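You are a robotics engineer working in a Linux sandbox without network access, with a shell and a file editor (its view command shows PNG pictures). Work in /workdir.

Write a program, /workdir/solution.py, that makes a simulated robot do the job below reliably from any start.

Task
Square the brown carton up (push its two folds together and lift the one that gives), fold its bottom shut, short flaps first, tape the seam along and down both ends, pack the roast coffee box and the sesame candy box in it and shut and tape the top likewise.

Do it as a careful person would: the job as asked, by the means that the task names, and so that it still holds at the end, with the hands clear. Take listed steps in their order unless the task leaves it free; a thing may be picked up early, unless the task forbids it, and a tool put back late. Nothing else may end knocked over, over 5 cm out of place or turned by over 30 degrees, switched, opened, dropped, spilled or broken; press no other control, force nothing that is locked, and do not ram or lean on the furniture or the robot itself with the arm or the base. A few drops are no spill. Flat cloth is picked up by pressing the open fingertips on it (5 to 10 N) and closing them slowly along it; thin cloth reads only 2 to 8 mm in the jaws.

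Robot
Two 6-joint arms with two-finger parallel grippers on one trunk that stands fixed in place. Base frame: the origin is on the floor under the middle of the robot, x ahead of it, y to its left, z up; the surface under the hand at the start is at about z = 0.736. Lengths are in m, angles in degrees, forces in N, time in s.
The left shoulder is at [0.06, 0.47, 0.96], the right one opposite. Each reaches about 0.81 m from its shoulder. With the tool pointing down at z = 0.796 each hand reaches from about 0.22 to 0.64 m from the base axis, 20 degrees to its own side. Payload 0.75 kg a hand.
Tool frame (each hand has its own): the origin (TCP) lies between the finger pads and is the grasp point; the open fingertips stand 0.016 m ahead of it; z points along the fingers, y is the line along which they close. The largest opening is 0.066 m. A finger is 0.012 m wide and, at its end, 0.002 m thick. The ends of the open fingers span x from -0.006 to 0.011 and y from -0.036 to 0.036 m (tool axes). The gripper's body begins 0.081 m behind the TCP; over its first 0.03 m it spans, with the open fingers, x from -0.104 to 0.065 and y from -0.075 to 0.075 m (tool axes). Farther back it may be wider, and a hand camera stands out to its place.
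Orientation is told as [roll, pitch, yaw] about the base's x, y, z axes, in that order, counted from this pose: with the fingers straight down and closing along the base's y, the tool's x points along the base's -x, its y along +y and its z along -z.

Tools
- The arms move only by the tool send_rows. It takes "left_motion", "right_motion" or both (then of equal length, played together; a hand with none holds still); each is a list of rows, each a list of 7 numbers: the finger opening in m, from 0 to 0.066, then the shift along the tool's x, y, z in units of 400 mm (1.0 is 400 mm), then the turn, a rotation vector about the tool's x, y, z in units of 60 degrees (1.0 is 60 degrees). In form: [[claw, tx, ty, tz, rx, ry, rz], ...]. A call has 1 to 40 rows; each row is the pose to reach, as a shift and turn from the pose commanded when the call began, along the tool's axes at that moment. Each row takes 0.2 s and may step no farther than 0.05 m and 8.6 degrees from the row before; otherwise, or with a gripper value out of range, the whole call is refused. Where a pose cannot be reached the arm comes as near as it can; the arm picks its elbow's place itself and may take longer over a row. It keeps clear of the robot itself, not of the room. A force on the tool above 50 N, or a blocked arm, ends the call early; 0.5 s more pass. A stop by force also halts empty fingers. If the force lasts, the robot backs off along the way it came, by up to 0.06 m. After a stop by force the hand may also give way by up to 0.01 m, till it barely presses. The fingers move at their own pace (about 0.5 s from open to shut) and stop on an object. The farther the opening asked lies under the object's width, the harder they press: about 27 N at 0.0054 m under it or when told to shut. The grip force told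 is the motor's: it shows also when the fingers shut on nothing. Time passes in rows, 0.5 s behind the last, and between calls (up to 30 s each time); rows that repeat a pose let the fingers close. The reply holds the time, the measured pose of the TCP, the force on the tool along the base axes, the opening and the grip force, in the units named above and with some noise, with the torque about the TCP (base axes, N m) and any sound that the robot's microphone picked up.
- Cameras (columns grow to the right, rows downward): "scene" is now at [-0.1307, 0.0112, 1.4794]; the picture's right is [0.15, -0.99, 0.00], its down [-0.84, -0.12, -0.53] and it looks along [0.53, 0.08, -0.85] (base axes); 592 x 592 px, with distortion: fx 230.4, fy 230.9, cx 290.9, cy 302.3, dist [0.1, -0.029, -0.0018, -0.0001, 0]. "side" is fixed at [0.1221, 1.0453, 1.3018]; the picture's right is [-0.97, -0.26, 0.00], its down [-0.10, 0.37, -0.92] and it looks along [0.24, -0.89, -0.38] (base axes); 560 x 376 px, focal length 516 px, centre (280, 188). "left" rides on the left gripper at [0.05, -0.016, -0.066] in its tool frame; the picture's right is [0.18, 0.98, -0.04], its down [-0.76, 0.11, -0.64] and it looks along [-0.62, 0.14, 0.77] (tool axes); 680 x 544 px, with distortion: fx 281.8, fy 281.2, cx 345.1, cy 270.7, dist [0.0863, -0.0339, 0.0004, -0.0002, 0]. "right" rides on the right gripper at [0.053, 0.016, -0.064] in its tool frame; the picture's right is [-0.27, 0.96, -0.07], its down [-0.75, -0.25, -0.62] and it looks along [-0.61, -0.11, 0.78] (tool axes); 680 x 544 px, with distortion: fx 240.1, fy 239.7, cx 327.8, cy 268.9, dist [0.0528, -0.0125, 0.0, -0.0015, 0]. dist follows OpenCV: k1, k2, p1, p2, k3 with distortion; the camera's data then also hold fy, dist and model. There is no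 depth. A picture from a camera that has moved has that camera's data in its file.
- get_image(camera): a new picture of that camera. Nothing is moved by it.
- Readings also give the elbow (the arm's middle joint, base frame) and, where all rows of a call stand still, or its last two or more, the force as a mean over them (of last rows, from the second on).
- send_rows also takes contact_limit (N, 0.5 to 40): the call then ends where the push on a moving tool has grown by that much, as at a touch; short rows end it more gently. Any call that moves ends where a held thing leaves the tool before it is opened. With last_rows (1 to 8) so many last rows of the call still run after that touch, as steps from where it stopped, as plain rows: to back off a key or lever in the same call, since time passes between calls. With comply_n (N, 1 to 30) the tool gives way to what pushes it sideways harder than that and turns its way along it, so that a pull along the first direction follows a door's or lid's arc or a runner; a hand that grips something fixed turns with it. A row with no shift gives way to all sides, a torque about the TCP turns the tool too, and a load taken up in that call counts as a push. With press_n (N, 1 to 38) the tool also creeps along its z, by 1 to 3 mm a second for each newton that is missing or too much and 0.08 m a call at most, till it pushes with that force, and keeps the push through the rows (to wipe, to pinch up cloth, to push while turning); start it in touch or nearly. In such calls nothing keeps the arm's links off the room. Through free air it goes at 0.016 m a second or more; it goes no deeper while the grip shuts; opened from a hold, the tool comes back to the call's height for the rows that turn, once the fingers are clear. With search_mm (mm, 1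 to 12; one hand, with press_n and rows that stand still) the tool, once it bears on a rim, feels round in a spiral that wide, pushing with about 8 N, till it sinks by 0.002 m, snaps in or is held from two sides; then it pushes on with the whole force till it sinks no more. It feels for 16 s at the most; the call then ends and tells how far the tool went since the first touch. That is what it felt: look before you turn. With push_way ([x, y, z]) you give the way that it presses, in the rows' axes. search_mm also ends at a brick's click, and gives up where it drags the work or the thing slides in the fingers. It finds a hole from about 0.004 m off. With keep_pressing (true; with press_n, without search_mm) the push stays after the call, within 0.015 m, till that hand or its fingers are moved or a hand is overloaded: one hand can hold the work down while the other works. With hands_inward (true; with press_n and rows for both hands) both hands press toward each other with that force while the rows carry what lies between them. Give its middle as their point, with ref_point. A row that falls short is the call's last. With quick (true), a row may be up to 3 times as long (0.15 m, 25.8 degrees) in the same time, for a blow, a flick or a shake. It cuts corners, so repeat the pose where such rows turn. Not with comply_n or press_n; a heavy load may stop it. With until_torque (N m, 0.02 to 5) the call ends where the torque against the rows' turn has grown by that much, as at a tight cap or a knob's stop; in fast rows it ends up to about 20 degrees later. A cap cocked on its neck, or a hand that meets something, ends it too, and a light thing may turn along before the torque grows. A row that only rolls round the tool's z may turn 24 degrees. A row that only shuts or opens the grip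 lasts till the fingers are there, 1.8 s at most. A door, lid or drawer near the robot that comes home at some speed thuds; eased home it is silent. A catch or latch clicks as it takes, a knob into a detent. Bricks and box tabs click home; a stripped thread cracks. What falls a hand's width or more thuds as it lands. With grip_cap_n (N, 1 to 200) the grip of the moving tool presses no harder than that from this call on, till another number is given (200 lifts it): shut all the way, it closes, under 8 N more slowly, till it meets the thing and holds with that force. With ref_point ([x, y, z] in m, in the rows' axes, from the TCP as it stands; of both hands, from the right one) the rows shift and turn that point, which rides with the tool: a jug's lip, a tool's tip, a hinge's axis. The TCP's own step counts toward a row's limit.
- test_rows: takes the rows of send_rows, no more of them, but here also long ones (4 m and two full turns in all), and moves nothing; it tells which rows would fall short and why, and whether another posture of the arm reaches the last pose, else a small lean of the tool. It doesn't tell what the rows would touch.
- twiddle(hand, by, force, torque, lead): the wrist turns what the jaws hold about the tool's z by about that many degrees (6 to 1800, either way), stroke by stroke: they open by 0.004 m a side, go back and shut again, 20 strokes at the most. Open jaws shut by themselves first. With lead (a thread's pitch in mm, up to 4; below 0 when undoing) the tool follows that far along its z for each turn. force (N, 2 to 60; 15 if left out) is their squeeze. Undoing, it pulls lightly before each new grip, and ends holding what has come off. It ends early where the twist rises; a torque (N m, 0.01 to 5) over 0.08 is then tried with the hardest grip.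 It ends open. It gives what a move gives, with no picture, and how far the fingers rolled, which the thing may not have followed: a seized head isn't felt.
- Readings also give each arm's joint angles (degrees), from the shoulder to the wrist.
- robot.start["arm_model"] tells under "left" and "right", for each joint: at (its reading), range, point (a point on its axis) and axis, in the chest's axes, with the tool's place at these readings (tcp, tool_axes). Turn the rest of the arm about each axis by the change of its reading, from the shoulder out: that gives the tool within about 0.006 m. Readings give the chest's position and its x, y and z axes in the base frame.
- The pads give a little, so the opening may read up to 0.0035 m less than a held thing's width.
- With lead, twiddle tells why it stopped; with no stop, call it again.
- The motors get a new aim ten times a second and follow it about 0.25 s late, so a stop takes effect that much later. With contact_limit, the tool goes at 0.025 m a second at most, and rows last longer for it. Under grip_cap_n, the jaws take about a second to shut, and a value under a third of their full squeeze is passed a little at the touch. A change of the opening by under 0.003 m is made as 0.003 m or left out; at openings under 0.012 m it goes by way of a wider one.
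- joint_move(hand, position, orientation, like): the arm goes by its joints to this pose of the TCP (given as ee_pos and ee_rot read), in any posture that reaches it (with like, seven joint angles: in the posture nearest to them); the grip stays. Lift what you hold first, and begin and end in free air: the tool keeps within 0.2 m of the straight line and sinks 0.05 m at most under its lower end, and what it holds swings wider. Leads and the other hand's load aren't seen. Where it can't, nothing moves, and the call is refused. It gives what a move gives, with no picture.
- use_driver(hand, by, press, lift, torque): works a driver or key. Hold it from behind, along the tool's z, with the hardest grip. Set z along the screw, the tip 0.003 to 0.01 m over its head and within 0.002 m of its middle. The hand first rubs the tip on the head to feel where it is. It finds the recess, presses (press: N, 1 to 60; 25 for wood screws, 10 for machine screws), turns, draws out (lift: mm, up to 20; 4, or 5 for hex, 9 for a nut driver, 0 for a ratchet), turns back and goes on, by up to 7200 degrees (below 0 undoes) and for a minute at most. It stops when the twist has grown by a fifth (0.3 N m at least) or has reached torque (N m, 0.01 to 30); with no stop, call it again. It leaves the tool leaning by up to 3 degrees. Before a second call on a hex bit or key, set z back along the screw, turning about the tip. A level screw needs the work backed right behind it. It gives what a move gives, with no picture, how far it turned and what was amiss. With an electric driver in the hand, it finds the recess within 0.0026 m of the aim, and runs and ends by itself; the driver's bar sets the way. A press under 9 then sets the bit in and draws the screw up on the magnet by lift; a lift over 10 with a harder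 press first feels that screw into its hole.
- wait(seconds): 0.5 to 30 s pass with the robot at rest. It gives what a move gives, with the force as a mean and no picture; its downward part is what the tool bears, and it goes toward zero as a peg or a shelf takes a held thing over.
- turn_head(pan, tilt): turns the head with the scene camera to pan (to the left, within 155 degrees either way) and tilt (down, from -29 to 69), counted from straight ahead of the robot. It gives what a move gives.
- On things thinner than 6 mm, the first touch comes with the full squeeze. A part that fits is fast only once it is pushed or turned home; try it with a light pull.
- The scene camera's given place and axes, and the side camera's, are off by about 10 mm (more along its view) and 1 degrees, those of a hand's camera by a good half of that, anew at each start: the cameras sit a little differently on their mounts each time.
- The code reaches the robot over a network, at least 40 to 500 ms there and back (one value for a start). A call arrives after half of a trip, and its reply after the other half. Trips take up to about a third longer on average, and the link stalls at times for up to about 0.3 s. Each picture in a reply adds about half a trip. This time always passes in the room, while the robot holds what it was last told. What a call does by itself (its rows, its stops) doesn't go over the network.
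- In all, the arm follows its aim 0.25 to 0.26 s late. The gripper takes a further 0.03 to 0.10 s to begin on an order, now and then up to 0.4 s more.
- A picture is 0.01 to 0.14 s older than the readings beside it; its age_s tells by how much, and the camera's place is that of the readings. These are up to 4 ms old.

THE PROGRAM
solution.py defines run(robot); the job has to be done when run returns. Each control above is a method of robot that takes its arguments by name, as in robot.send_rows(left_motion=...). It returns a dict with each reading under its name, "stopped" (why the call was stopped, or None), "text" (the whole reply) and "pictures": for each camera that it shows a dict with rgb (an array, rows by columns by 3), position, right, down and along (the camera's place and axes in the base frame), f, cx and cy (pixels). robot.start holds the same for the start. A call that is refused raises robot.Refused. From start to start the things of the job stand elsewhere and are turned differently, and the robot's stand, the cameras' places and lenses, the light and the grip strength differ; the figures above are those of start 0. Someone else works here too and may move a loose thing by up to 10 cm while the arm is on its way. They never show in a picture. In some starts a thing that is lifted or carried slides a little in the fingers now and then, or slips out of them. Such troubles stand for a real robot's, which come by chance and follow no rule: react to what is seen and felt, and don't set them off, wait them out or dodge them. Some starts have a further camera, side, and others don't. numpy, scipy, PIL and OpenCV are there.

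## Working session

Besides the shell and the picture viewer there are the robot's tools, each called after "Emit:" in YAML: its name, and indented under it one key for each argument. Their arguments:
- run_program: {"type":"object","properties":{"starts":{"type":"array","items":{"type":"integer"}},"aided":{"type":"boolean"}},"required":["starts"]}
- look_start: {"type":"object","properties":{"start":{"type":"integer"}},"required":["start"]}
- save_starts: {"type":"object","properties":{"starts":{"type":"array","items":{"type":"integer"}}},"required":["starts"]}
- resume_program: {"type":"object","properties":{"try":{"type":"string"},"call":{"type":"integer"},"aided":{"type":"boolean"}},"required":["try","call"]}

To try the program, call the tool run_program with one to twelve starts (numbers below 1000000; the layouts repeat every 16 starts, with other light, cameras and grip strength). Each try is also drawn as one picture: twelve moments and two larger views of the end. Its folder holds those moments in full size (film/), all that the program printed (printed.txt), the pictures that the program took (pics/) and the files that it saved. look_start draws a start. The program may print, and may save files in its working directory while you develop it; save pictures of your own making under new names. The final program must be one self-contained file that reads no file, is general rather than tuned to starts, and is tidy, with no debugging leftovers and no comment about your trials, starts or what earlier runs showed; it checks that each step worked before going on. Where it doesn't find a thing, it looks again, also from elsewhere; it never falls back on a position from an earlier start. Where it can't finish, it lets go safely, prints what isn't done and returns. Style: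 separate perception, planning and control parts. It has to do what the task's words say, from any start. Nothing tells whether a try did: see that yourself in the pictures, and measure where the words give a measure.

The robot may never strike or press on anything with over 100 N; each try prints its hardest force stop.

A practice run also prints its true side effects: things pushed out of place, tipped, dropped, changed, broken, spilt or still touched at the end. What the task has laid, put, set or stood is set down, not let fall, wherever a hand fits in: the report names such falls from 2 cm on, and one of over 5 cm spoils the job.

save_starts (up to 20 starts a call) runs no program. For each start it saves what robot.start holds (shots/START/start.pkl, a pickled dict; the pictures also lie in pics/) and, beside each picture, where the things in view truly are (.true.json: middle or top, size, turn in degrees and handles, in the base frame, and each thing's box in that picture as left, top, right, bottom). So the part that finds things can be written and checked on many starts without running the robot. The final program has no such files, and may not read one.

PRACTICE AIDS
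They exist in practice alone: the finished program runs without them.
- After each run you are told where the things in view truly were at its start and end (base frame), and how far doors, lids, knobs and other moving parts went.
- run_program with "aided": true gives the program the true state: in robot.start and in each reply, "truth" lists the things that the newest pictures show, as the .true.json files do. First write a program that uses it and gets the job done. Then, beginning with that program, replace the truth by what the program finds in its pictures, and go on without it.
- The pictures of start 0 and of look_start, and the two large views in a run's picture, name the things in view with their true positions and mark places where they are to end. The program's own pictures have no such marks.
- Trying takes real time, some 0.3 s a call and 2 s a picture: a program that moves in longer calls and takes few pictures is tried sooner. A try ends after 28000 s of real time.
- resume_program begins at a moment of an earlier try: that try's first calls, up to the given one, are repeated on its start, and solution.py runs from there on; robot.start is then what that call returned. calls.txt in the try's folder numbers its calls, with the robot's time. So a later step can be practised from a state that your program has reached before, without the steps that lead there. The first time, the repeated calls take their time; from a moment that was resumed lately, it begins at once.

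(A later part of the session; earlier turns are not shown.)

```bash
cd /workdir && sed -n 300,392p src/h_job.py
```

```text
        self.travel(left, backed(hold, 0.055), hold, *way, grip=0.045)
        rig.steer(left.to(backed(hold, 0.04), hold), most=2, speed=0.08)
        self.pinch(left)
        rig.move(right.to(push=0))
        outward = carton.middle[:3, 0]
        rig.move(right.to(shift(*0.04 * outward + 0.01 * Z) @ right.aim, shift(*0.13 * outward + 0.1 * Z) @ right.aim), speed=0.08)
        self.park(right)
        rig.move(left.to(*way), speed=0.08)
        guess = Carton(raised(last, 0.03) @ inverse(Carton(np.eye(4), 66).end_wall(-1)), 66)
        hanging = self.see_carton(guess, HANGING_SPREAD, resting=False)
        goal = replace(goal, corner=hanging.corner)
        down = goal.middle @ inverse(hanging.middle) @ left.pose
        rig.move(left.to(raised(down, 0.02)), speed=0.06)
        rig.move(left.to(down), speed=0.03)
        rig.move(left.to(grip=0.035), hold=2)
        rig.move(left.to(raised(down, 0.06)))
        self.see_carton(goal, STANDING_SPREAD)

    def pinch(self, *arms):
        for arm in arms:
            arm.ease()
        self.rig.move(*(arm.to(grip=0) for arm in arms), hold=2)
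        require(all(arm.holds and arm.gap < 2 * CARD for arm in arms), "the fingers missed a flap")

    def take_flaps(self, spread, ways):
        """Pinches flaps; ways gives, for each arm, the hold and the poses after it as a function of the carton."""
        for _ in range(3):
            expected = self.carton
            for arm, way in ways.items():
                self.travel(arm, backed(way(expected)[0], 0.065), *way(expected), grip=0.045)
            carton = self.see_carton(expected, spread, *ways)
            holds = {arm: way(carton)[0] for arm, way in ways.items()}
            if all(close_to(hold, ways[arm](expected)[0], 0.025, 15) for arm, hold in holds.items()):
                self.rig.steer(*(arm.to(backed(hold, 0.045), hold) for arm, hold in holds.items()), most=2, speed=0.08)
                return self.pinch(*ways)
        raise Failure("the carton does not stay in its place")

    def square_up(self):
        """Bends the corners past square until they no longer spring back; the left hand keeps its hold."""
        rig, left, right = self.rig, self.left, self.right
        holds = {left: lambda carton: pinching(carton, -1, 6), right: lambda carton: pinching(carton, 1, -25)}

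        def carry(*stages):
            cartons = [Carton(raised(self.places.squaring, HALF_TUBE + lift) @ turn_z(turn), corner) for turn, corner, lift in stages]
            rig.move(*(arm.to(*map(hold, cartons)) for arm, hold in holds.items()), speed=0.08)
            return cartons[-1]

        for corner in (148, 160, 168):
            self.take_flaps(STANDING_SPREAD, {left: lambda carton: [holds[left](carton)],
                                              right: lambda carton: [holds[right](carton)]})
            carry((-35, 100, 0.004), (-60, 125, 0.004), (-70, corner, 0.004))
            rig.wait(15)
            goal = carry((-60, 125, 0.004), (-35, 100, 0.004), (0, 90, 0.004), (0, 90, 0))
            rig.move(left.to(grip=0.04), right.to(grip=0.04), hold=2)
            rig.move(left.to(backed(left.aim, 0.07)), right.to(backed(right.aim, 0.075)))
            if abs(self.see_carton(goal, STANDING_SPREAD).corner - 90) < 5:
                return
        raise Failure("the carton does not stay square")

    # Folding

    def splay(self, place):
        """Brings the carton to a place by its long flaps, and bends them outward so that a hand gets in."""
        rig, left, right = self.rig, self.left, self.right
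        goal = Carton(place, upper=(*self.carton.upper[:2], -47, -12), lower=self.carton.lower).resting(self.room.bench)

        def way(side, angle):
            return lambda carton: [by_edge(carton.rim, side, carton.upper[2 + (side > 0)]), by_edge(goal.rim, side, angle)]

        def bend(*angles):
            rig.move(left.to(*(by_edge(goal.rim, 1, angle / 3) for angle in angles)),
                     right.to(*(by_edge(goal.rim, -1, angle) for angle in angles)), speed=0.08)

        self.take_flaps(OPEN_SPREAD, {left: way(1, -15), right: way(-1, -47)})
        if self.carton.upper[2] > -42:
            bend(-45, -65, -84)
            rig.wait(10)
            bend(-65)
        bend(-47)
        rig.move(left.to(grip=0.03), right.to(grip=0.03), hold=2)
        rig.move(left.to(backed(left.aim, 0.07)), right.to(backed(right.aim, 0.08)))
        require(self.see_carton(goal, OPEN_SPREAD).upper[2] < -33, "the long flap does not stay aside")

    def fold_short_flaps(self):
        """Ends with the open right hand holding both of them down."""
        rig, left, right = self.rig, self.left, self.right
        self.take_flaps(OPEN_SPREAD, {right: lambda carton: [pinching(carton, 1, -25, 0)]})
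        rig.move(right.to(push=-10 * Z))
        rim = self.carton.rim
        self.travel(left, raised(on_near_flap(rim, -25, 0.06), 0.05), on_near_flap(rim, 99, 0.044), grip=0.052)
        rig.move(left.to(on_near_flap(rim, -12, 0.055)))
        rig.steer(left.to(*(on_near_flap(rim, angle, 0.055 - angle / 9000) for angle in (10, 30, 50, 70, 86, 99))), again=1)
        left.ease(keep_force=True)
```

```bash
cd /workdir && cat src/g_control.py src/f_poses.py
```

```text
# ----------------------------------------------------------------------------
# Control: the soft joints are led ahead by what their load and friction take
# ----------------------------------------------------------------------------

@dataclass
class Move:
    arm: "Arm"
    poses: list
    grip: float
    push: np.ndarray


@dataclass
class Cargo:
    """What a hand carries, in its tool frame: its bulk, its upper side, its weight, and where it presses."""

    spheres: np.ndarray
    top: tuple = (0, 0, 0)
    weight: float = 0.0
    middle: tuple = (0, 0, 0)
    nose: tuple = (0, 0, 0)


class Arm:
    """What an arm reads, where it is meant to be, and what it has been told so as to get there."""

    GIVE = np.array([0.9, 0.3, 0.3, 1.1, 0.5, 4.0])
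    SAG = np.array([0.75, 0.165, 0.2, 0.8, 0.35, 2.5])
    FRICTION = np.array([0.25, 0.06, 0.28, 0.15, 0.1, 0.37])
    LOAD_FRICTION = np.array([0.1, 0.107, 0.11, 0.15, 0.05, 0.0])
    NOTHING = Cargo(np.zeros((0, 4)))
    EMPTY_GAP = 0.0012

    def __init__(self, name, start):
        self.name = name
        self.told = self.model = Kinematics(name, start)
        self.cargo, self.way = self.NOTHING, np.zeros(6)
        self.read(start)
        self.grip = min(self.gap, OPEN)
        self.stay()

    def read(self, reply):
        self.q = np.delete(reply[self.name + "_joint angles"], 2)
        self.gap = reply[self.name + "_finger_gap"]
        self.reading = read_pose(reply[self.name + "_ee_pos"], reply[self.name + "_ee_rot"])

    def stay(self):
        """Takes the measured pose for the commanded one, as the robot does after a stop."""
        self.aim_q, self.order_q, self.sent = self.q, self.q, self.reading
        self.push, self.bias = np.zeros(3), np.zeros(6)

    @property
    def pose(self):
        return self.model.tool(self.q)

    @property
    def aim(self):
        return self.model.tool(self.aim_q)

    @property
    def lag(self):
        return (self.aim - self.pose)[:3, 3]

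    @property
    def holds(self):
        return self.grip == 0 and self.gap > self.EMPTY_GAP

    def spheres(self, q):
        links = self.model.links(q)
        carried = np.c_[apply(links[4], self.cargo.spheres[:, :3]), self.cargo.spheres[:, 3]]
        return np.r_[arm_spheres(links, self.grip), carried]

    def to(self, *poses, grip=None, push=None):
        """A move through these poses; the opening and the force to push with stay unless given."""
        return Move(self, list(poses) or [self.aim], self.grip if grip is None else grip,
                    self.push if push is None else push * np.ones(3))

    def lead(self, q, push):
        """Sets the joint angles to order so that the arm comes to rest at q, pushing."""
        jacobian = self.told.jacobian(q)
        self.way = np.clip(self.way + (q - self.aim_q + self.SAG * ((push - self.push) @ jacobian[:3])) / 0.15, -1, 1)
        axes, weight = self.told.tool(q)[:3, :3], -self.cargo.weight * Z
        wrench = np.r_[weight - push, np.cross(axes @ self.cargo.middle, weight) - np.cross(axes @ self.cargo.nose, push)]
        load = self.told.weight_torques(q) + wrench @ jacobian
        self.aim_q, self.push = q, push
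        self.order_q = q - self.SAG * load + (self.FRICTION + self.LOAD_FRICTION * abs(load)) * self.way + self.bias

    def force_of(self, bias):
        return np.linalg.lstsq(self.told.jacobian(self.q)[:3].T, bias / self.GIVE, rcond=None)[0]

    def insist(self, most):
        """Leads further by what the joints fell short, up to so many newtons."""
        bias = self.bias + 0.8 * (self.aim_q - self.q)
        self.bias = bias * min(1, most / (norm(self.force_of(bias)) + 1e-9))

    def ease(self, keep_force=False):
        self.push = self.push + keep_force * self.force_of(self.bias)
        self.bias = np.zeros(6)


class Rig:
    """Both arms and the cameras."""

    MOST_ROWS = 40

    def __init__(self, robot):
        self.robot = robot
        self.left, self.right = self.arms = [Arm(name, robot.start) for name in HANDS]
        self.heard = ""

    def other(self, arm):
        return self.right if arm is self.left else self.left

    def call(self, name, **arguments):
        reply = getattr(self.robot, name)(**arguments)
        self.heard += " " + str(reply.get("heard") or "")
        if "left_ee_pos" in reply:
            for arm in self.arms:
                arm.read(reply)
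        return reply

    def halt(self, reason, moving):
        """After a stop the arms that moved stay where they are, and the other one takes up its hold again."""
        for arm in self.arms:
            if arm in moving or arm.name + " hand" in reason:
                arm.stay()
        if self.send(self.resumed({})):
            for arm in self.arms:
                arm.stay()
        raise Stopped(reason)

    def listen(self):
        """What has been heard since the last time of asking."""
        heard, self.heard = self.heard, ""
        return heard

    def picture(self, camera):
        return self.call("get_image", camera=camera)["pictures"][camera]

    def wait(self, seconds):
        self.call("wait", seconds=seconds)

    def anchor(self, arm):
        """Gives the arm its present pose as an absolute aim, so that later rows count from a known one."""
        arm.bias = np.zeros(6)
        arm.lead(arm.q, np.zeros(3))
        arm.sent = arm.told.tool(arm.order_q)
        with suppress(self.robot.Refused):
            reply = self.call("joint_move", hand=arm.name, position=arm.sent[:3, 3].tolist(),
                              orientation=told_angles(arm.sent).tolist(), like=np.insert(arm.order_q, 2, 0).tolist())
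            if reply["stopped"]:
                self.halt(reply["stopped"], [arm])

    def send(self, orders, **options):
        """Sends each arm its list of (pose, opening), and tells why the robot stopped, if it did."""
        motions = {}
        for arm, rows in orders.items():
            steps = [(inverse(arm.sent) @ tool, grip) for tool, grip in rows]
            motions[arm.name + "_motion"] = [
                np.r_[grip, step[:3, 3] / 0.4, rotation_between(np.eye(4), step) / 60].tolist() for step, grip in steps]
        try:
            reply = self.call("send_rows", **motions, **options)
        except self.robot.Refused as refusal:
            for arm in orders:
                arm.aim_q = arm.order_q = arm.q
            raise Stopped(str(refusal)) from refusal
        for arm, rows in orders.items():
            arm.sent, arm.grip = rows[-1]
        if "out of reach" in reply["text"] and not reply["stopped"]:
            for arm in orders:
                self.anchor(arm)
            raise Stopped("a pose was out of reach")
        return reply["stopped"]

    def perform(self, orders, **options):
        """Sends lists of any length. A stop because open or empty fingers came off something is passed over."""
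        while any(orders.values()):
            holding = [arm for arm, rows in orders.items() if arm.holds and rows[-1][1] == 0]
            stop = self.send({arm: rows[:self.MOST_ROWS] for arm, rows in orders.items()}, **options)
            parted = re.search(r"row (\d+).*held thing left", stop or "")
            if not stop:
                orders = {arm: rows[self.MOST_ROWS:] for arm, rows in orders.items()}
            elif parted and all(self.other(arm).name + " hand" in stop for arm in holding):
                orders, options = self.resumed({arm: rows[int(parted[1]) - 1:] for arm, rows in orders.items()}), {}
            else:
                self.halt(stop, orders)

    def resumed(self, orders):
        """What is left of stopped orders, with a lead-in from where both hands have come to rest."""
        orders = {arm: orders.get(arm) or [(arm.sent, arm.grip)] for arm in self.arms}
        count = max(steps_between(arm.reading, rows[0][0], 0.03, 6) for arm, rows in orders.items())
        for arm in self.arms:
            arm.sent = arm.reading
        return {arm: [(blend(arm.sent, rows[0][0], step / count), rows[0][1]) for step in range(1, count)]
                + padded(rows, max(map(len, orders.values()))) for arm, rows in orders.items()}

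    def play(self, tracks, **options):
        """Leads each arm through its list of (joint angles, opening, push), all of one length."""
        orders = {arm: [] for arm in tracks}
        for points in zip(*tracks.values()):
            starts = [arm.order_q for arm in tracks]
            for arm, (q, _, push) in zip(tracks, points):
                arm.lead(q, push)
            count = max(rows_between(arm.told, start, arm.order_q) for arm, start in zip(tracks, starts))
            for arm, start, (_, grip, _) in zip(tracks, starts, points):
                orders[arm] += [(arm.told.tool(q), grip) for q in np.linspace(start, arm.order_q, count + 1)[1:]]
        self.perform(orders, **options)

    def move(self, *moves, speed=0.1, turn=25, hold=0, **options):
        """Takes the hands together along straight lines; hold adds rows at the end, for the fingers."""
        legs = max(len(move.poses) for move in moves)
        ways = [padded([move.arm.aim] + move.poses, legs + 1) for move in moves]
        counts = [max(steps_between(way[leg], way[leg + 1], speed * ROW_TIME, turn * ROW_TIME) for way in ways)
                  for leg in range(legs)]
        ramp = max(1, *(int(norm(move.push - move.arm.push) / 3) for move in moves))
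        tracks = {}
        for move, way in zip(moves, ways):
            arm = move.arm
            path = follow(arm.model, arm.aim_q, way, counts)
            if path is None:
                raise Failure(f"the {arm.name} hand cannot reach {way[-1][:3, 3].round(2)}")
            tracks[arm] = [(q, move.grip, arm.push + (move.push - arm.push) * min(1, row / ramp))
                           for row, q in enumerate(padded(path, max(len(path), ramp) + hold), 1)]
        self.play(tracks, **options)

    def steer(self, *moves, most=8, again=0, speed=0.05):
        """Like move, but makes up after each pose for what the hands were pushed aside."""
        legs = max(len(move.poses) for move in moves) + again
        for leg in range(legs):
            self.move(*(replace(move, poses=[padded(move.poses, legs)[leg]]) for move in moves), speed=speed)
            for move in moves:
                move.arm.insist(most)

    def reach_down(self, arm, tool):
        """Takes open fingers round a thing, feeling whether they come down on it."""
        self.move(arm.to(tool), speed=0.05, contact_limit=20)
        if norm(arm.lag) > 0.009:
            raise Stopped("the fingers came down on something")

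    def swing(self, arm, path, grip=None):
        """Takes one arm through a list of joint angles, with a pause at each so that it cuts no corner."""
        self.play({arm: [(q, arm.grip if grip is None else grip, np.zeros(3)) for q in np.repeat(path, 2, axis=0)]})


class Sight:
    """Takes pictures and turns them into views, with the cameras where the calibration puts them."""

    def __init__(self, rig):
        self.rig, self.scene_camera = rig, None
        self.whites = {name: [] for name in ("scene", *HANDS)}

    def shot(self, arm=None):
        name = arm.name if arm else "scene"
        picture = self.rig.picture(name)
        camera, q = told_camera(picture), None
        if arm:
            q = arm.told.nearest(camera @ inverse(arm.told.mount), arm.q)
            q = arm.q if q is None else q
            camera = arm.model.camera(q)
        elif self.scene_camera is not None:
            camera = self.scene_camera
        whites = self.whites[name]
        view = View(picture, camera, np.median(whites, axis=0) if len(whites) > 2 else None)
        whites.append(view.white)
        view.hide(np.vstack([arm_spheres(each.model.links(each.q), each.gap) for each in self.rig.arms]))
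        return name, q, view

    def look(self, *arms):
        """Views from the head and from these hands."""
        self.rig.wait(0.5)
        return [self.shot(arm)[2] for arm in (None, *arms)]


# ----------------------------------------------------------------------------
# Planning: where the hands go. On the standing carton x points to its far end, y to its left
# ----------------------------------------------------------------------------

TIP = 0.016
WORK_HEADING = -25.0
TAIL = 0.043
GUN_GRIP = frame(GUN_HOLD, (sin(42), 0, -cos(42)), x=X)
GUN_SLIDING_GRIP = frame(GUN_HOLD + (-0.012, 0, 0.006), -Z, x=-X)
PACKING_GRIPS = [(-0.022, 15, 0)]
SHIFTING_GRIPS = list(product((0, -0.025, 0.025), (0, 15, 30, 45, 55), (0, -8, 8)))


def raised(matrix, height):
    return shift(z=height) @ matrix


def backed(tool, distance):
    return tool @ shift(z=-distance)


def fingertips(position, z, x):
    return frame(position, z, x=x) @ shift(-0.0025, 0, -TIP)


def flat_middle(base):
    return base @ shift(WIDTH / 2)


def flat_edge(base, side, along):
    """A place on the flat carton's outline, with y pointing outward; side is that way's angle from the right fold."""
    reach = HALF_TUBE if side % 180 else (LENGTH + WIDTH) / 2
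    return flat_middle(base) @ turn_z(side - 90) @ shift(along, reach)


def at_edge(edge, way, along, outward, out=0.0):
    """Shut fingertips beside an edge on the bench; the hand leans so far along the edge and away from it."""
    return leaning(edge, (0, out + 0.003, 0.003), way * along, outward, x=way * X)


def at_left_fold(base, out=0.0, height=0.003, lean=38):
    return base @ fingertips((-LENGTH / 2 - 0.0016 - out, 0, height), (sin(lean), 0, -cos(lean)), -Y)


def at_right_fold(base, corner, out=0.0, lean=38):
    along, height = LENGTH / 2 + WIDTH * cos(corner) + 0.0016 + out, 0.0028 + (WIDTH + 0.0025) * sin(corner)
    return base @ fingertips((along, 0, height), (-sin(lean), 0, -cos(lean)), -Y)


def pinching(carton, end, lean, along=0.01, height=0.103):
    """The hold on an upright short flap: end is -1 for the near one, and the hand leans toward the left wall."""
    return carton.end_wall(end) @ frame((0, along, height), (0, -sin(lean), -cos(lean)), x=-Y)


def leaning(rim, point, far, left, x=-Y):
    """Fingertips at a point over the carton, the hand leaning so far toward its far end and its left side."""
    return rim @ fingertips(point, (-sin(far) / cos(far), -sin(left) / cos(left), -1), x)


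def on_flap(angle, radius, off):
    """How far inward and upward of its hinge a point off a flap's outer face lies."""
    return radius * sin(angle) - off * cos(angle), radius * cos(angle) + off * sin(angle)


def on_near_flap(rim, angle, radius):
    """The left hand's far fingertip on the near flap; its other one ends up outside the wall."""
    inward, up = on_flap(angle, radius, 0.003)
    return leaning(rim, (inward - 0.112, 0.018, up - CARD), -26, 8) @ shift(y=0.027)


def on_far_flap(rim, angle, radius):
    inward, up = on_flap(angle, radius, 0.003)
    return leaning(rim, (0.112 - inward, -0.005, up - CARD), min(26, angle / 2 + 5), -18) @ shift(y=OPEN / 2)


def on_short_flaps(rim):
    """The open right hand holds the near flap down with one fingertip and the far one with the other finger's side."""
    return leaning(rim, (-0.048, -0.016, -0.008), 24, -14) @ shift(y=-OPEN / 2)


def by_corner(rim, angle, lag=0, gap=CARD):
    """The left hand's hold on the left flap's near corner; opened, it can roll back on its outer fingertip."""
    face = rim @ shift(y=SIDE - CARD / 2) @ turn_x(angle) @ shift(-0.1, CARD / 2, 0.057)
    return face @ turn_x(-lag) @ frame((0, -gap / 2, 0.01), (sin(50), 0, -cos(50)), x=-X)


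def by_edge(rim, side, angle):
    """The hold on the free edge of a long flap for the hand on that side."""
    hinge, lean = rim @ shift(-side * 0.04, side * (SIDE - CARD / 2)) @ turn_x(side * angle), 24 if side > 0 else -6
    return hinge @ frame((0, 0, 0.06), (sin(lean), 0, -cos(lean)), x=-X)


def on_right_flap(rim, angle, radius=0.058):
    inward, up = on_flap(angle, radius, 0.003)
    return leaning(rim, (0.005, inward - 0.077, up), 8, -np.clip(90 - angle, 38, 72), x=-X)


def on_left_flap(rim, height):
    return leaning(rim, (-0.078, 0.026, height + 0.005), -30, 15, x=-X)


def astride_seam(rim, height):
    return leaning(rim, (-0.06, 0, height + 0.005), -35, 0, x=-X)


def beside_seam(rim, height):
    return leaning(rim, (-0.02, 0.06, height), -30, 38, x=-X)


def rolling(rim, along, height, tilt):
    """The gun's pose with its roller at a point over the seam; its handle tilts toward the near end."""
    return rim @ frame((along, 0, height), -Y, x=sin(tilt) * X - cos(tilt) * Z) @ shift(*-ROLLER)


def clamping(foot, side, turn, height, out=0.0):
    """Fingertips on the long walls: the left pair turns the carton about the right ones."""
    if side < 0:
        return foot @ frame((0, -SIDE - out, height - 0.003), Y, x=-Z) @ turn_y(28) @ shift(0.003, 0, -TIP)
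    return foot @ shift(z=height) @ turn_y(turn) @ frame((0, SIDE + out, 0), -Y, x=-X) @ shift(-0.001, 0, -TIP)


def box_grip(size, along, tilt, lean):
    """The tool's pose on a box, across its width; it tilts toward the box's x axis."""
    return shift(along, 0, size[2] - 0.008) @ turn_x(lean) @ frame((0, 0, 0), (-sin(tilt), 0, -cos(tilt)), x=X)


def low_spheres(model, tool):
    """The room that an arm takes up while its hand works close over the bench."""
    return arm_spheres(model.links(model.nearest(tool, PARKED)), 0.0)


class Places:
    """Where the carton is worked on: within easy reach of both hands, well on the bench and clear of the gun."""

    def __init__(self, room, right_model, gun):
        def grazing(base):
            spheres = low_spheres(right_model, at_right_fold(base, 2, 0.015))
            return max(0, (spheres[:, 3] + 0.015 - cuboid_distances(spheres[:, :3], gun_bulk(gun))).max())

        x = 0.385 if Plan.at(room.inside, (0.385, -0.04))[0] > 0.09 else 0.398
        self.opening = min((placed((x + 0.017, y, room.bench, -100)) for y in (0.04, 0.055, 0.07, 0.085)), key=grazing)
        self.squaring, self.sealing, self.turned, self.packing = (
            placed((x, y, room.bench, WORK_HEADING)) for y in (-0.02, -0.06, -0.01, 0.06))
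        self.turning = placed((x + 0.016, -0.015, room.bench, -14))


def edge_stance(model, room, things, edges):
    """The best stance, as (merit, the arguments of at_edge), in which a hand can go along with an edge."""
    best = (-np.inf, None)
    for stance in product((1, -1), (0, 20, 38), (25, 42, 5, -12)):
        merit = -0.05 * abs(stance[2] - 25) - 0.03 * stance[1]
        tools = [at_edge(edge, *stance, out=0.008) for edge in edges]
        path = merit > best[0] and best_path(model, [raised(tools[0], 0.07), *tools, raised(tools[-1], 0.05)], PARKED)
        if path and all(q[2] > 25 and abs(q[4]) > 12 and model.margin(q) > 6 for q in path):
            spheres = np.array([arm_spheres(model.links(q), 0.0) for q in path])
            fingers, rest = (part.reshape(-1, 4) for part in np.split(spheres, [FINGER_SPHERES], axis=1))
            gap = min(room.clearances(rest, things).min(), Plan.at(room.clear, fingers).min(),
                      Plan.at(room.inside, edges[0][:3, 3])[0] - 0.01,
                      (cuboid_distances(fingers[:, :3], things) - fingers[:, 3]).min())
            best = max(best, (merit + 400 * min(gap - 0.008, 0), stance), key=lambda pair: pair[0])
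    return best


def sliding_plan(models, room, things, start, goal):
    """The flat carton's poses on its way, or part of it, and for the left and the right hand (edges, stance)."""
    first, last = flat_middle(start), flat_middle(goal)
    way, turn = (last - first)[:3, 3], wrap(heading(last) - heading(first))
    sides = sorted((0, 90, 180, 270), key=lambda side: -sin(heading(start) + side + turn / 4))[:2]
    plans = []
    for (shifted, turned), side, along in product(((1, 1), (1, 0.5), (0.5, 0.25)), sides, (0, -0.04, 0.04, -0.09, 0.09)):
        if plans and max(plan[0] for plan in plans) > -2 - 4 * (1 - turned):
            break
        bases = [shift(*way * shifted * min(1, 1.5 * share)) @ first @ turn_z(turn * turned * share) @ shift(-WIDTH / 2)
                 for share in np.linspace(0, 1, 4)]
        ways = [[flat_edge(base, side + flip, along * cos(flip)) for base in bases] for flip in (0, 180)]
        merits, stances = zip(*(edge_stance(model, room, things, edges) for model, edges in zip(models, ways)))
        plans.append((min(merits) - 4 * (1 - turned), list(zip(ways, stances))))
    merit, plan = max(plans, key=lambda plan: plan[0])
    return plan if merit > -11 else None


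def parking_places(room, left_model, places, box, others):
    """Poses for a box, beside the work places and pointing at the left shoulder; the roomiest come first."""
    low_hands = at_left_fold(places.opening, 0.03, lean=44), clamping(places.turning, 1, 180, 0.08, 0.03)
    busy, scored = np.vstack([low_spheres(left_model, tool) for tool in low_hands]), []
    carton = Carton(raised(places.packing, HALF_SHUT), lower=90).shape()
    for x, y in np.mgrid[0.29:0.62:0.015, 0.27:0.56:0.015].reshape(2, -1).T:
        base = placed((x, y, room.bench, atan2(left_model.shoulder[1] - y, left_model.shoulder[0] - x)))
        solids = replace(box, base=base).shape()
        rim = apply(base, [(along, across, 0.02) for along in (-0.065, 0, 0.065) for across in (-0.03, 0.03)])
        gaps = [Plan.at(room.inside, rim).min() + 0.015, Plan.at(room.clear, rim).min() - 0.04,
                (cuboid_distances(busy[:, :3], solids) - busy[:, 3]).min(),
                cuboid_distances(rim, others).min() - 0.03, cuboid_distances(rim, carton).min() - 0.06]
        scored.append((min(*gaps, 0.035) - 0.01 * x, base))
    return [base for score, base in sorted(scored, key=lambda item: -item[0]) if score > 0]


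def relay_places(room, left_model, box, others):
    """Poses for a box, between the arms, at which the left hand can take it."""
    for x, y, turn in product(np.arange(0.32, 0.52, 0.04), np.arange(0.16, -0.05, -0.04), (0, -30, 30, -60, 60, 90)):
        base = placed((x, y, room.bench, turn + atan2(left_model.shoulder[1] - y, left_model.shoulder[0] - x)))
        rim = apply(base, [(along, across, 0.005) for along in (-0.065, 0, 0.065) for across in (-0.03, 0.03)])
        if min(Plan.at(room.inside, rim).min(), Plan.at(room.clear, rim).min(), cuboid_distances(rim, others).min()) > 0.015:
            if box_grasps(left_model, replace(box, base=base), lambda spheres: room.clearances(spheres, others), PACKING_GRIPS):
                yield from (base, base @ turn_z(180))


def box_grasps(model, box, clearances, grips):
    """Ways to take a box, as (merit, the box with its x axis toward the hand's tilt, grip); the best come first."""
    grasps = []
    for turn, (along, tilt, lean) in product((0, 180), grips):
        turned, grip = replace(box, base=box.base @ turn_z(turn)), box_grip(box.size, along, tilt, lean)
        tool = turned.base @ grip
        path = best_path(model, [backed(tool, 0.09), tool, raised(tool, 0.04)], PARKED)
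        if path and min(q[2] for q in path) > 22:
            gap = min(clearances(arm_spheres(model.links(q), OPEN)).min() for q in path)
            merit = 600 * min(gap, 0.012) - 0.1 * abs(tilt - 15) - abs(lean) - 100 * abs(along) - 0.03 * abs(path[-1][5])
            if gap > -0.008:
                grasps.append((merit, turned, grip))
    return sorted(grasps, key=lambda grasp: -grasp[0])
```

```bash
cd /workdir && cat src/e_planning.py; cat dev/harness.py dev/mk.sh dev/lg.sh dev/ed.py
```

```text
# ----------------------------------------------------------------------------
# Planning: ways for the arms
# ----------------------------------------------------------------------------

OPEN, ROW_TIME = 0.066, 0.2
PARKED = np.array([-15.0, -15.0, 95.0, 0.0, 90.0, 0.0])


def padded(items, length):
    return items + items[-1:] * (length - len(items))


def steps_between(a, b, stride, turn):
    return max(1, int(np.ceil(max(norm((b - a)[:3, 3]) / stride, norm(rotation_between(a, b)) / turn) - 1e-6)))


def rows_between(model, start, end):
    """Into how many rows a straight line between joint angles has to be cut."""
    count = int(np.abs(end - start).max() / 14) + 1
    while True:
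        tools = [model.tool(q) for q in np.linspace(start, end, count + 1)]
        if all(steps_between(a, b, 0.045, 8.2) == 1 for a, b in zip(tools, tools[1:])):
            return count
        count += 1 + count // 8


def follow(model, q, poses, counts=None):
    """The joint angles, from q on, along straight lines through the poses; None if they are out of reach."""
    path = []
    for leg, (a, b) in enumerate(zip(poses, poses[1:])):
        count = counts[leg] if counts else steps_between(a, b, 0.03, 10)
        for step in range(1, count + 1):
            q = model.solve(blend(a, b, step / count), q)
            if q is None:
                return None
            path.append(q)
    return path


def best_path(model, poses, near):
    """The joint angles through the poses that keep best off the joints' ends; None if there are none."""
    paths = [follow(model, q, poses[:1] + poses) for q in model.postures(poses[0])]
    return max(filter(None, paths), default=None,
               key=lambda path: min(25, *map(model.margin, path)) - 0.03 * np.abs(path[0] - near).max())


def cuboid_distances(points, cuboids):
    """Each point's signed distance from the nearest of some cuboids."""
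    vertices = np.array(cuboids)
    edges = vertices[:, [4, 2, 1]] - vertices[:, :1]
    beyond = np.abs(np.einsum("pcj,cij->pci", points[:, None] - vertices.mean(axis=1), unit(edges))) - norm(edges) / 2
    return (norm(beyond.clip(min=0)) + beyond.max(axis=2).clip(max=0)).min(axis=1)


def sphere_distances(points, spheres):
    return (norm(points[:, None] - spheres[:, :3]) - spheres[:, 3]).min(axis=1)


def elbow_room(model, q):
    """How far the hand keeps from its own upper arm and from the column that the arm stands on."""
    spheres = arm_spheres(model.links(q), OPEN)
    hand, column = spheres[:HAND_SPHERES], [(*model.shoulder - depth * Z, 0.075) for depth in (0, 0.06, 0.12)]
    return (sphere_distances(hand[:, :3], np.r_[spheres[-4:], column]) - hand[:, 3]).min()


def filling_spheres(cuboids, tool):
    """Spheres, in the tool's frame, that stand for cuboids."""
    spheres = []
    for vertices in cuboids:
        edges = vertices[[4, 2, 1]] - vertices[0]
        counts = np.ceil(norm(edges) / 0.05).astype(int)
        shares = (np.array(list(np.ndindex(*counts))) + 0.5) / counts
        spheres += [np.r_[point, norm(norm(edges) / counts) / 2.4] for point in apply(inverse(tool), vertices[0] + shares @ edges)]
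    return np.array(spheres)


class Room:
    """What stands still: the bench, foreign things on it, the robot's deck and whatever is beside the robot."""

    STEEP, TALL, DEPTH, HALF_WIDTH = 0.1, 0.28, 0.77, 0.82
    DECK = cuboid((-0.3, -0.62, 0.7), (DECK_EDGE, 0.62, DECK_TOP))

    def __init__(self, bench, inside, clear):
        self.bench, self.inside, self.clear = bench, inside, clear

    def clearances(self, spheres, cuboids=(), others=None):
        """How far each sphere is from the room, from the cuboids and from other spheres."""
        points, height = spheres[:, :3], spheres[:, 2] - self.bench
        foreign = Plan.at(self.clear, points[:, :2].clip(Plan.GRID[:, 0, 0], Plan.GRID[:, -2, -2]))
        distances = [height, self.DEPTH - points[:, 0], self.HALF_WIDTH - np.abs(points[:, 1]),
                     np.maximum(foreign + 0.5 * (height - self.STEEP).clip(min=0), height - self.TALL),
                     cuboid_distances(points, [self.DECK, *cuboids])]
        if others is not None:
            distances.append(sphere_distances(points, others))
        return np.min(distances, axis=0) - spheres[:, 3]


class Router:
    """Finds ways between two sets of joint angles; near either end a way may be as tight as that end is."""

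    LEVERS = np.array([1, 1, 1, 0.5, 0.5, 0.35])
    LOW, HIGH = np.array([(-60, -60, 15, -172, -100, -172), (110, 65, 165, 172, 120, 172)])
    MARGIN = 0.035

    def __init__(self, spheres_at, clearances, allowed, start, goal):
        self.spheres_at, self.clearances, self.allowed = spheres_at, clearances, allowed
        self.start, self.goal = start, goal
        self.ends = [(spheres[:, :3], clearances(spheres)) for spheres in map(spheres_at, (start, goal))]

    def free(self, q):
        spheres = self.spheres_at(q)
        needed = np.min([gaps + 0.15 * norm(spheres[:, :3] - points) for points, gaps in self.ends], axis=0)
        return self.allowed(q) and np.all(self.clearances(spheres) > np.minimum(needed - 0.004, self.MARGIN))

    def line(self, a, b):
        return np.linspace(a, b, int(np.abs((b - a) * self.LEVERS).max() / 2.5) + 2)[1:]

    def grow(self, tree, target):
        """Adds a branch that goes from the nearest one as far as it can toward the target."""
        branch = tree[np.argmin(norm((np.array([branch[-1] for branch in tree]) - target) * self.LEVERS))]
        reached = list(takewhile(self.free, self.line(branch[-1], target)))
        if reached:
            branch = branch + reached[-1:]
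            tree.append(branch)
        return branch

    def shortened(self, route):
        points = route[:1] + [q for a, b in zip(route, route[1:]) for q in np.linspace(a, b, 4)[1:]]
        short, here = [], 0
        while here < len(points) - 1:
            here = next((there for there in range(len(points) - 1, here + 1, -1)
                         if all(map(self.free, self.line(points[here], points[there])))), here + 1)
            short.append(points[here])
        return short

    def route(self):
        """The joint angles to pass, the goal's last; None if there is no way."""
        if all(map(self.free, self.line(self.start, self.goal))):
            return [self.goal]
        random, trees = np.random.default_rng(0), ([[self.start]], [[self.goal]])
        for count, scale in enumerate(np.linspace(0.5, 1.5, 2500)):
            between = self.start + random.beta(0.5, 0.5) * (self.goal - self.start)
            target = between + scale * random.normal((0, -18, -8, 0, 0, 0), (15, 12, 15, 20, 20, 20))
            way = -1 if count % 2 else 1
            one, other = trees[::way]
            branch = self.grow(one, target.clip(self.LOW, self.HIGH))
            outward, homeward = (branch, self.grow(other, branch[-1]))[::way]
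            if np.allclose(outward[-1], homeward[-1]):
                return self.shortened(outward + homeward[-2::-1])
        return None


def facing(model, eye, target, up):
    """The tool pose that puts the hand's camera at eye, with the target in the clear above the fingers."""
    return frame(eye, target - eye, x=up) @ inverse(frame(model.mount[:3, 3], (-0.3, 0, 1), x=X))


def viewpoints(model, target, distances, is_free, count):
    """Joint angles, chosen at random, from which the hand's camera sees the target."""
    random, found = np.random.default_rng(0), []
    homeward = atan2(*(model.shoulder - target)[1::-1])
    for _ in range(60 * count):
        eye = apply(shift(*target) @ turn_z(random.uniform(0, 360)) @ turn_y(random.uniform(5, 58)), Z * random.uniform(*distances))
        up = turn_z(homeward + random.uniform(-110, 110))[:3, 0] - 0.3 * Z
        found += [q for q in model.postures(facing(model, eye, target, up))
                  if model.margin(q) > 8 and q[2] > 25 and abs(q[3]) < 115 and abs(q[4]) > 8
                  and elbow_room(model, q) > 0.04 and is_free(q)]
        if len(found) >= count:
            break
    return found


def telling_views(model, candidates, target, count):
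    """The views that tell most about where the fingertips are when they work at the bench's middle."""
    def slopes(quantity):
        errors = np.diag(Calibration.ARM) / 100
        return np.array([quantity(model.corrected(np.eye(4), e[:6], e[6:])) - quantity(model) for e in errors]) * 100

    def image(camera):
        local = apply(inverse(camera), target + cuboid((-0.12, -0.12, 0), (0.12, 0.12, 0))[::2])
        return (local[:, :2] / local[:, 2:]).ravel() / 0.003

    side = np.sign(model.shoulder[1])
    working = [model.nearest(frame((0.37, 0, 0.85), z, x=-X), PARKED) for z in ((0, -side, -2), (1, -side, -2), (0, -side, 0))]
    tips = slopes(lambda m: np.concatenate([m.tool(q)[:3, 3] for q in working]))
    gains = [(lambda s: s @ s.T)(slopes(lambda m: image(m.camera(q)))) for q in candidates]
    known, chosen = np.eye(len(Calibration.ARM)), []
    for _ in range(min(count, len(candidates))):
        best = min(set(range(len(gains))) - set(chosen), key=lambda i: np.trace(tips.T @ np.linalg.solve(known + gains[i], tips)))
        known, chosen = known + gains[best], chosen + [best]
    tour = [PARKED]
    while chosen:
        chosen.sort(key=lambda i: np.abs(candidates[i] - tour[-1]).sum())
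        tour.append(candidates[chosen.pop(0)])
    return tour[1:]
"""dev harness: runs Job steps with logging, pickles state at step boundaries"""
from lib import *
import lib,os,re,traceback
K=int(re.search(r'start(\d+)',os.getcwd()).group(1)) if 'start' in os.getcwd() else 0
G=dict(n=0,A=None,truth={},t=0,seen=0,reply=None); LOG=None
def log(*a,show=False):
    s=' '.join(str(x) for x in a); LOG.write(s+'\n'); LOG.flush()
    if show: print(s)
def where():
    return '<'.join(f'{f.name}:{f.lineno}' for f in [f for f in traceback.extract_stack() if '_job' in f.filename and f.name not in('<lambda>','attempt')][::-1][:3])
class Proxy:
    def __init__(s,robot): s.r=robot; s.start=robot.start; s.Refused=robot.Refused
    def __getattr__(s,name):
        def f(**k):
            try: r=getattr(s.r,name)(**k)
            except s.r.Refused as e: G['n']+=REFUSED_COUNTS; log('REFUSED',name,where(),e,show=True); raise
            G['n']+=1; G['t']=r.get('time_s',G['t'])
            if name=='get_image':
                if k['camera']=='scene': G['truth']={}
                G['truth'].update({t['name']:t for t in r.get('truth') or []})
            else: G['reply']=r
            if r.get('stopped') or 'out of reach' in r['text']: log('STOP',G['n'],where(),' '.join(l for l in r['text'].split('\n') if not re.match('time_s|chest|head|(left|right)_(ee|ft|gr|el|fi|jo)|.*joints allow|stops so far',l))[:200],show=True); log('   q',r.get('left_joint angles'),r.get('right_joint angles'))
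            if r.get('heard'): log('  heard',G['n'],r['heard'])
            return r
        return f
REFUSED_COUNTS=0
def mine(p): return apply(G['A'],p) if G['A'] is not None else np.array(p)
def align(base):
    T=G['truth']; t=T.get('brown carton')
    if not t: return
    c=np.array(t['centre'])-0.002*Z; yaw=t['yaw']; w=T.get('brown carton back wall')
    if w: d=np.array(w['pivot'])-c; yaw=atan2(d[1],d[0])
    G['A']=base@inverse(placed((*c,yaw))); log('align',(base[:3,3]-c)*1e3,round(heading(G['A']),2))
def mm(v): return np.round(np.asarray(v)*1e3).astype(int)
def angles(): return ' '.join(''.join(w[0] for w in n.split()[2:])+f"={t['now']:.0f}" for n,t in sorted(G['truth'].items()) if 'now' in t)
def true_roller():
    J=G['J']; t=G['truth'].get('red tape gun')
    if not t or J.gun_grip is None: return ''
    r=J.right.pose@inverse(J.gun_grip); a,b=apply(r,(0,0,.029)),apply(r,(-.094,-.017,.029)); A,B=mine(t['centre']),mine(t['handles'][0])
    R=Rotation.align_vectors([A-B],[a-b])[0].as_matrix()
    return 'true'+str(mm(apply(inverse(J.carton.rim),A+R@(apply(r,ROLLER)-a))))
def compare(J,kind,r,a):
    T=G['truth']; dy=heading(G['A']) if G['A'] is not None else 0
    if kind=='see_flat':
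        t=T.get('brown carton'); return [flat_shape(r)],f'{r[:3,3]} {heading(r):.1f}'+(f" err {mm(r[:3,3]+.002*Z-mine(t['centre']))} {wrap(heading(r)-t['yaw']-dy):.1f}" if t else '')
    if kind=='see_box':
        t=T.get(r.name); return [r.shape()],f'{r.name[:6]} {r.base[:3,3]} {heading(r.base):.0f}'+(f" err {mm(r.base[:3,3]+r.size[2]/2*Z-mine(t['centre']))} {wrap(heading(r.base)-t['yaw']-dy,180):.1f} size {mm(r.size-t['size'])}" if t else '')
    if kind in('see_gun','see_held_gun'):
        if kind=='see_held_gun': r=J.right.pose@inverse(J.gun_grip)
        t=T.get('red tape gun'); s=f'{r[:3,3]} {heading(r):.0f}' if kind=='see_gun' else f'in hand {mm((J.gun_grip-GUN_GRIP)[:3,3])} {rotation_between(GUN_GRIP,J.gun_grip).round(1)}'
        return [gun_shape(r)],s+(f" err {mm(apply(r,(0,0,.029))-mine(t['centre']))} handle {mm(apply(r,(-.094,-.017,.029))-mine(t['handles'][0]))}" if t else '')
    S=r.shape(); C=np.array([s.mean(0) for s in S]); E=[]
    for n,t in T.items():
        if n.startswith('brown') and 'centre' in t and (n.endswith('wall') or n=='brown carton'): d=C[::3]-mine(t['centre']); E.append(str(mm(d[norm(d).argmin()])))
    return [S],f'{r.middle[:3,3]} h{heading(r.middle):.1f} tilt{acos(abs(r.middle[2,2])):.0f} c{r.corner:.0f} {np.round(r.upper).astype(int)} err {"".join(E)} | {angles()}'
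def hook():
    lib.print=lambda *a:log(G['n'],*[str(x)[:90] for x in a],show=True)
    look=Sight.look
    def look2(s,*a): G['views']=v=look(s,*a); return v
    Sight.look=look2
    def wrap_see(cls,kind):
        f=getattr(cls,kind)
        def g(J,*a,**k):
            LAST.clear(); t0=time.process_time(); r=None
            try: r=f(J,*a,**k); shapes,s=compare(J,kind,r,a); return r
            except Failure as e:
                shapes,s=compare(J,kind,a[0],a) if kind=='see_carton' else ([],''); s=f'FAILED ({e}) guess '+s; raise
            finally:
                if 's' in locals():
                    log(f"{G['n']} {kind} [{where()}] {s} sup {[round(x.support,2) for x in LAST]} {time.process_time()-t0:.1f}s",show=SHOW)
                    sheet([draw(v,shapes,3 if i==0 else 1,60) for i,v in enumerate(G['views'])],len(G['views']),520,460,f"v{G['n']:03d}_{kind[4:]}.png")
                    pickle.dump(dict(views=[slim(v) for v in G['views']],things=J.things(dict(see_box=a and a[0],see_gun='gun',see_held_gun='gun').get(kind,'carton')),args=[x for x in a if not isinstance(x,Arm)],k=k,bench=J.room.bench,truth=G['truth'],A=G['A'],result=r,tools=[x.pose for x in J.rig.arms]),open(f"v{G['n']:03d}_{kind[4:]}.pkl",'wb'))
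        setattr(cls,kind,g)
    for kind in('see_flat','see_carton','see_box','see_gun','see_held_gun'): wrap_see(Job if kind in Job.__dict__ else Workshop,kind)
    play=Rig.play
    def play2(R,tracks,**o):
        try: play(R,tracks,**o)
        finally:
            r=G['reply']; log(f"  {G['n']} {G['t']:.0f}s [{where()}]",' | '.join(f"{a.name[0]} {mm(a.pose[:3,3])} lag{mm(a.lag)} F{np.round(r[a.name+'_ft_force']).astype(int)} g{a.gap*1e3:.1f}"+(f" nose{mm(apply(inverse(G['J'].carton.rim)@a.pose,a.cargo.nose))}" if a.cargo.weight>3 else '') for a in tracks))
        if any(w in where() for w in WATCH): R.picture('scene'); t=G['truth'].get('brown carton'); log('     ',t and (mm(mine(t['centre'])),t['yaw'],t['tilt']),angles(),true_roller())
    Rig.play=play2
    init=View.__init__
    def init2(v,p,c,w=None): v.src=(p,w); init(v,p,c,w)
    View.__init__=init2
def slim(v): return (v.src,v.camera,np.packbits(v.hidden))
def fat(s):
    v=View(s[0][0],s[1],s[0][1]); v.hidden=np.unpackbits(s[2])[:v.hidden.size].reshape(v.hidden.shape); return v
SHOW=False; WATCH=[]
def go(robot,resume=None,last=None,watch=(),show=False,extra=None):
    global LOG,SHOW
    LOG=open('log.txt','w'); SHOW=show; WATCH[:]=watch; hook(); P=Proxy(robot); done=None
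    if resume:
        J,g,done=pickle.load(open(f'/workdir/runs/{resume}.pkl','rb')); G.update(g); J.rig.robot=P
        log('resumed dq',[np.abs(np.delete(robot.start[a.name+'_joint angles'],2)-a.q).max() for a in J.rig.arms] if 'left_ee_pos' in robot.start else '',show=True)
    else:
        J=Job(P); G['truth']={t['name']:t for t in robot.start.get('truth') or []}
    G['J']=J; steps=J.steps(); names=[n for n,_ in steps]
    for n,f in steps[names.index(done)+1 if done else 0:] if last!=done or not done else []:
        log('==',n)
        try: f()
        except Exception as e:
            log('FAIL',n,repr(e),G['n'],traceback.format_exc() if not isinstance(e,Failure) else [f.lineno for f in traceback.extract_tb(e.__traceback__) if '_job' in f.filename],show=True); return
        if G['A'] is None: align(J.flat)
        J.rig.wait(0.5); J.rig.robot=None; pickle.dump((J,{k:G[k] for k in('n','A','t')},n),open(f'{n}.pkl','wb')); J.rig.robot=P
        log(f"done {n}: call {G['n']} t={G['t']:.0f}"); print(f"{n} {G['n']}",end=', ')
        if n==last: break
    if extra: extra(J)
#!/bin/bash
# usage: mk.sh "resume='056_start1/cal',last='room'"
cat > /workdir/solution.py <<EOT
import sys; sys.path.insert(0,'/workdir/dev')
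from harness import *
def run(robot): go(robot,$1)
EOT
#!/bin/bash
# compact log: lg.sh run[_startS] [from] [to] ; drops flaps of the lower end
f=$(ls -d /workdir/runs/$1 /workdir/runs/$1_* 2>/dev/null | head -1)/log.txt
grep -v "\[swing" $f | sed -n "/${2:-.}/,/${3:-NEVER}/p" | sed -E "s/ [a-z]${D:-t}f=-?[0-9]+//g; s/ (bw|rw)=-?[0-9]+//g; s/array//; s/<[a-z_]+:[0-9]+<[a-z_]+:/<</; s/\[ +/[/g; s/ +/ /g; s/fold_//g; s/_flaps//g" | awk '{ if ($0 ~ /^ (\(\(|None)/) printf " ;%s", $0; else printf "\n%s", $0 } END {print ""}' | cut -c1-260
import glob
def sub(a,b,n=1):
    fs=[f for f in sorted(glob.glob('/workdir/src/[a-z]_*.py')) if a in open(f).read()]; c=sum(open(f).read().count(a) for f in fs)
    assert c and (n==0 or c==n),(c,a)
    for f in fs: s=open(f).read(); open(f,'w').write(s.replace(a,b))
def func(name,text):
    """replace a whole def/class by name"""
    import re
    hits=[]
    for f in sorted(glob.glob('/workdir/src/[a-z]_*.py')):
        L=open(f).read().split('\n')
        hits+=[(f,i) for i,l in enumerate(L) if re.match(r'\s*(def|class) '+name+r'\b',l) and len(l)-len(l.lstrip())<=4]
    assert len(hits)==1,(name,hits)
    f,i=hits[0]; L=open(f).read().split('\n'); ind=len(L[i])-len(L[i].lstrip()); j=i+1
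    while j<len(L) and (not L[j].strip() or len(L[j])-len(L[j].lstrip())>ind): j+=1
    if text:
        while not L[j-1].strip(): j-=1
    open(f,'w').write('\n'.join(L[:i]+(text.strip('\n').split('\n') if text else [])+L[j:]))
```

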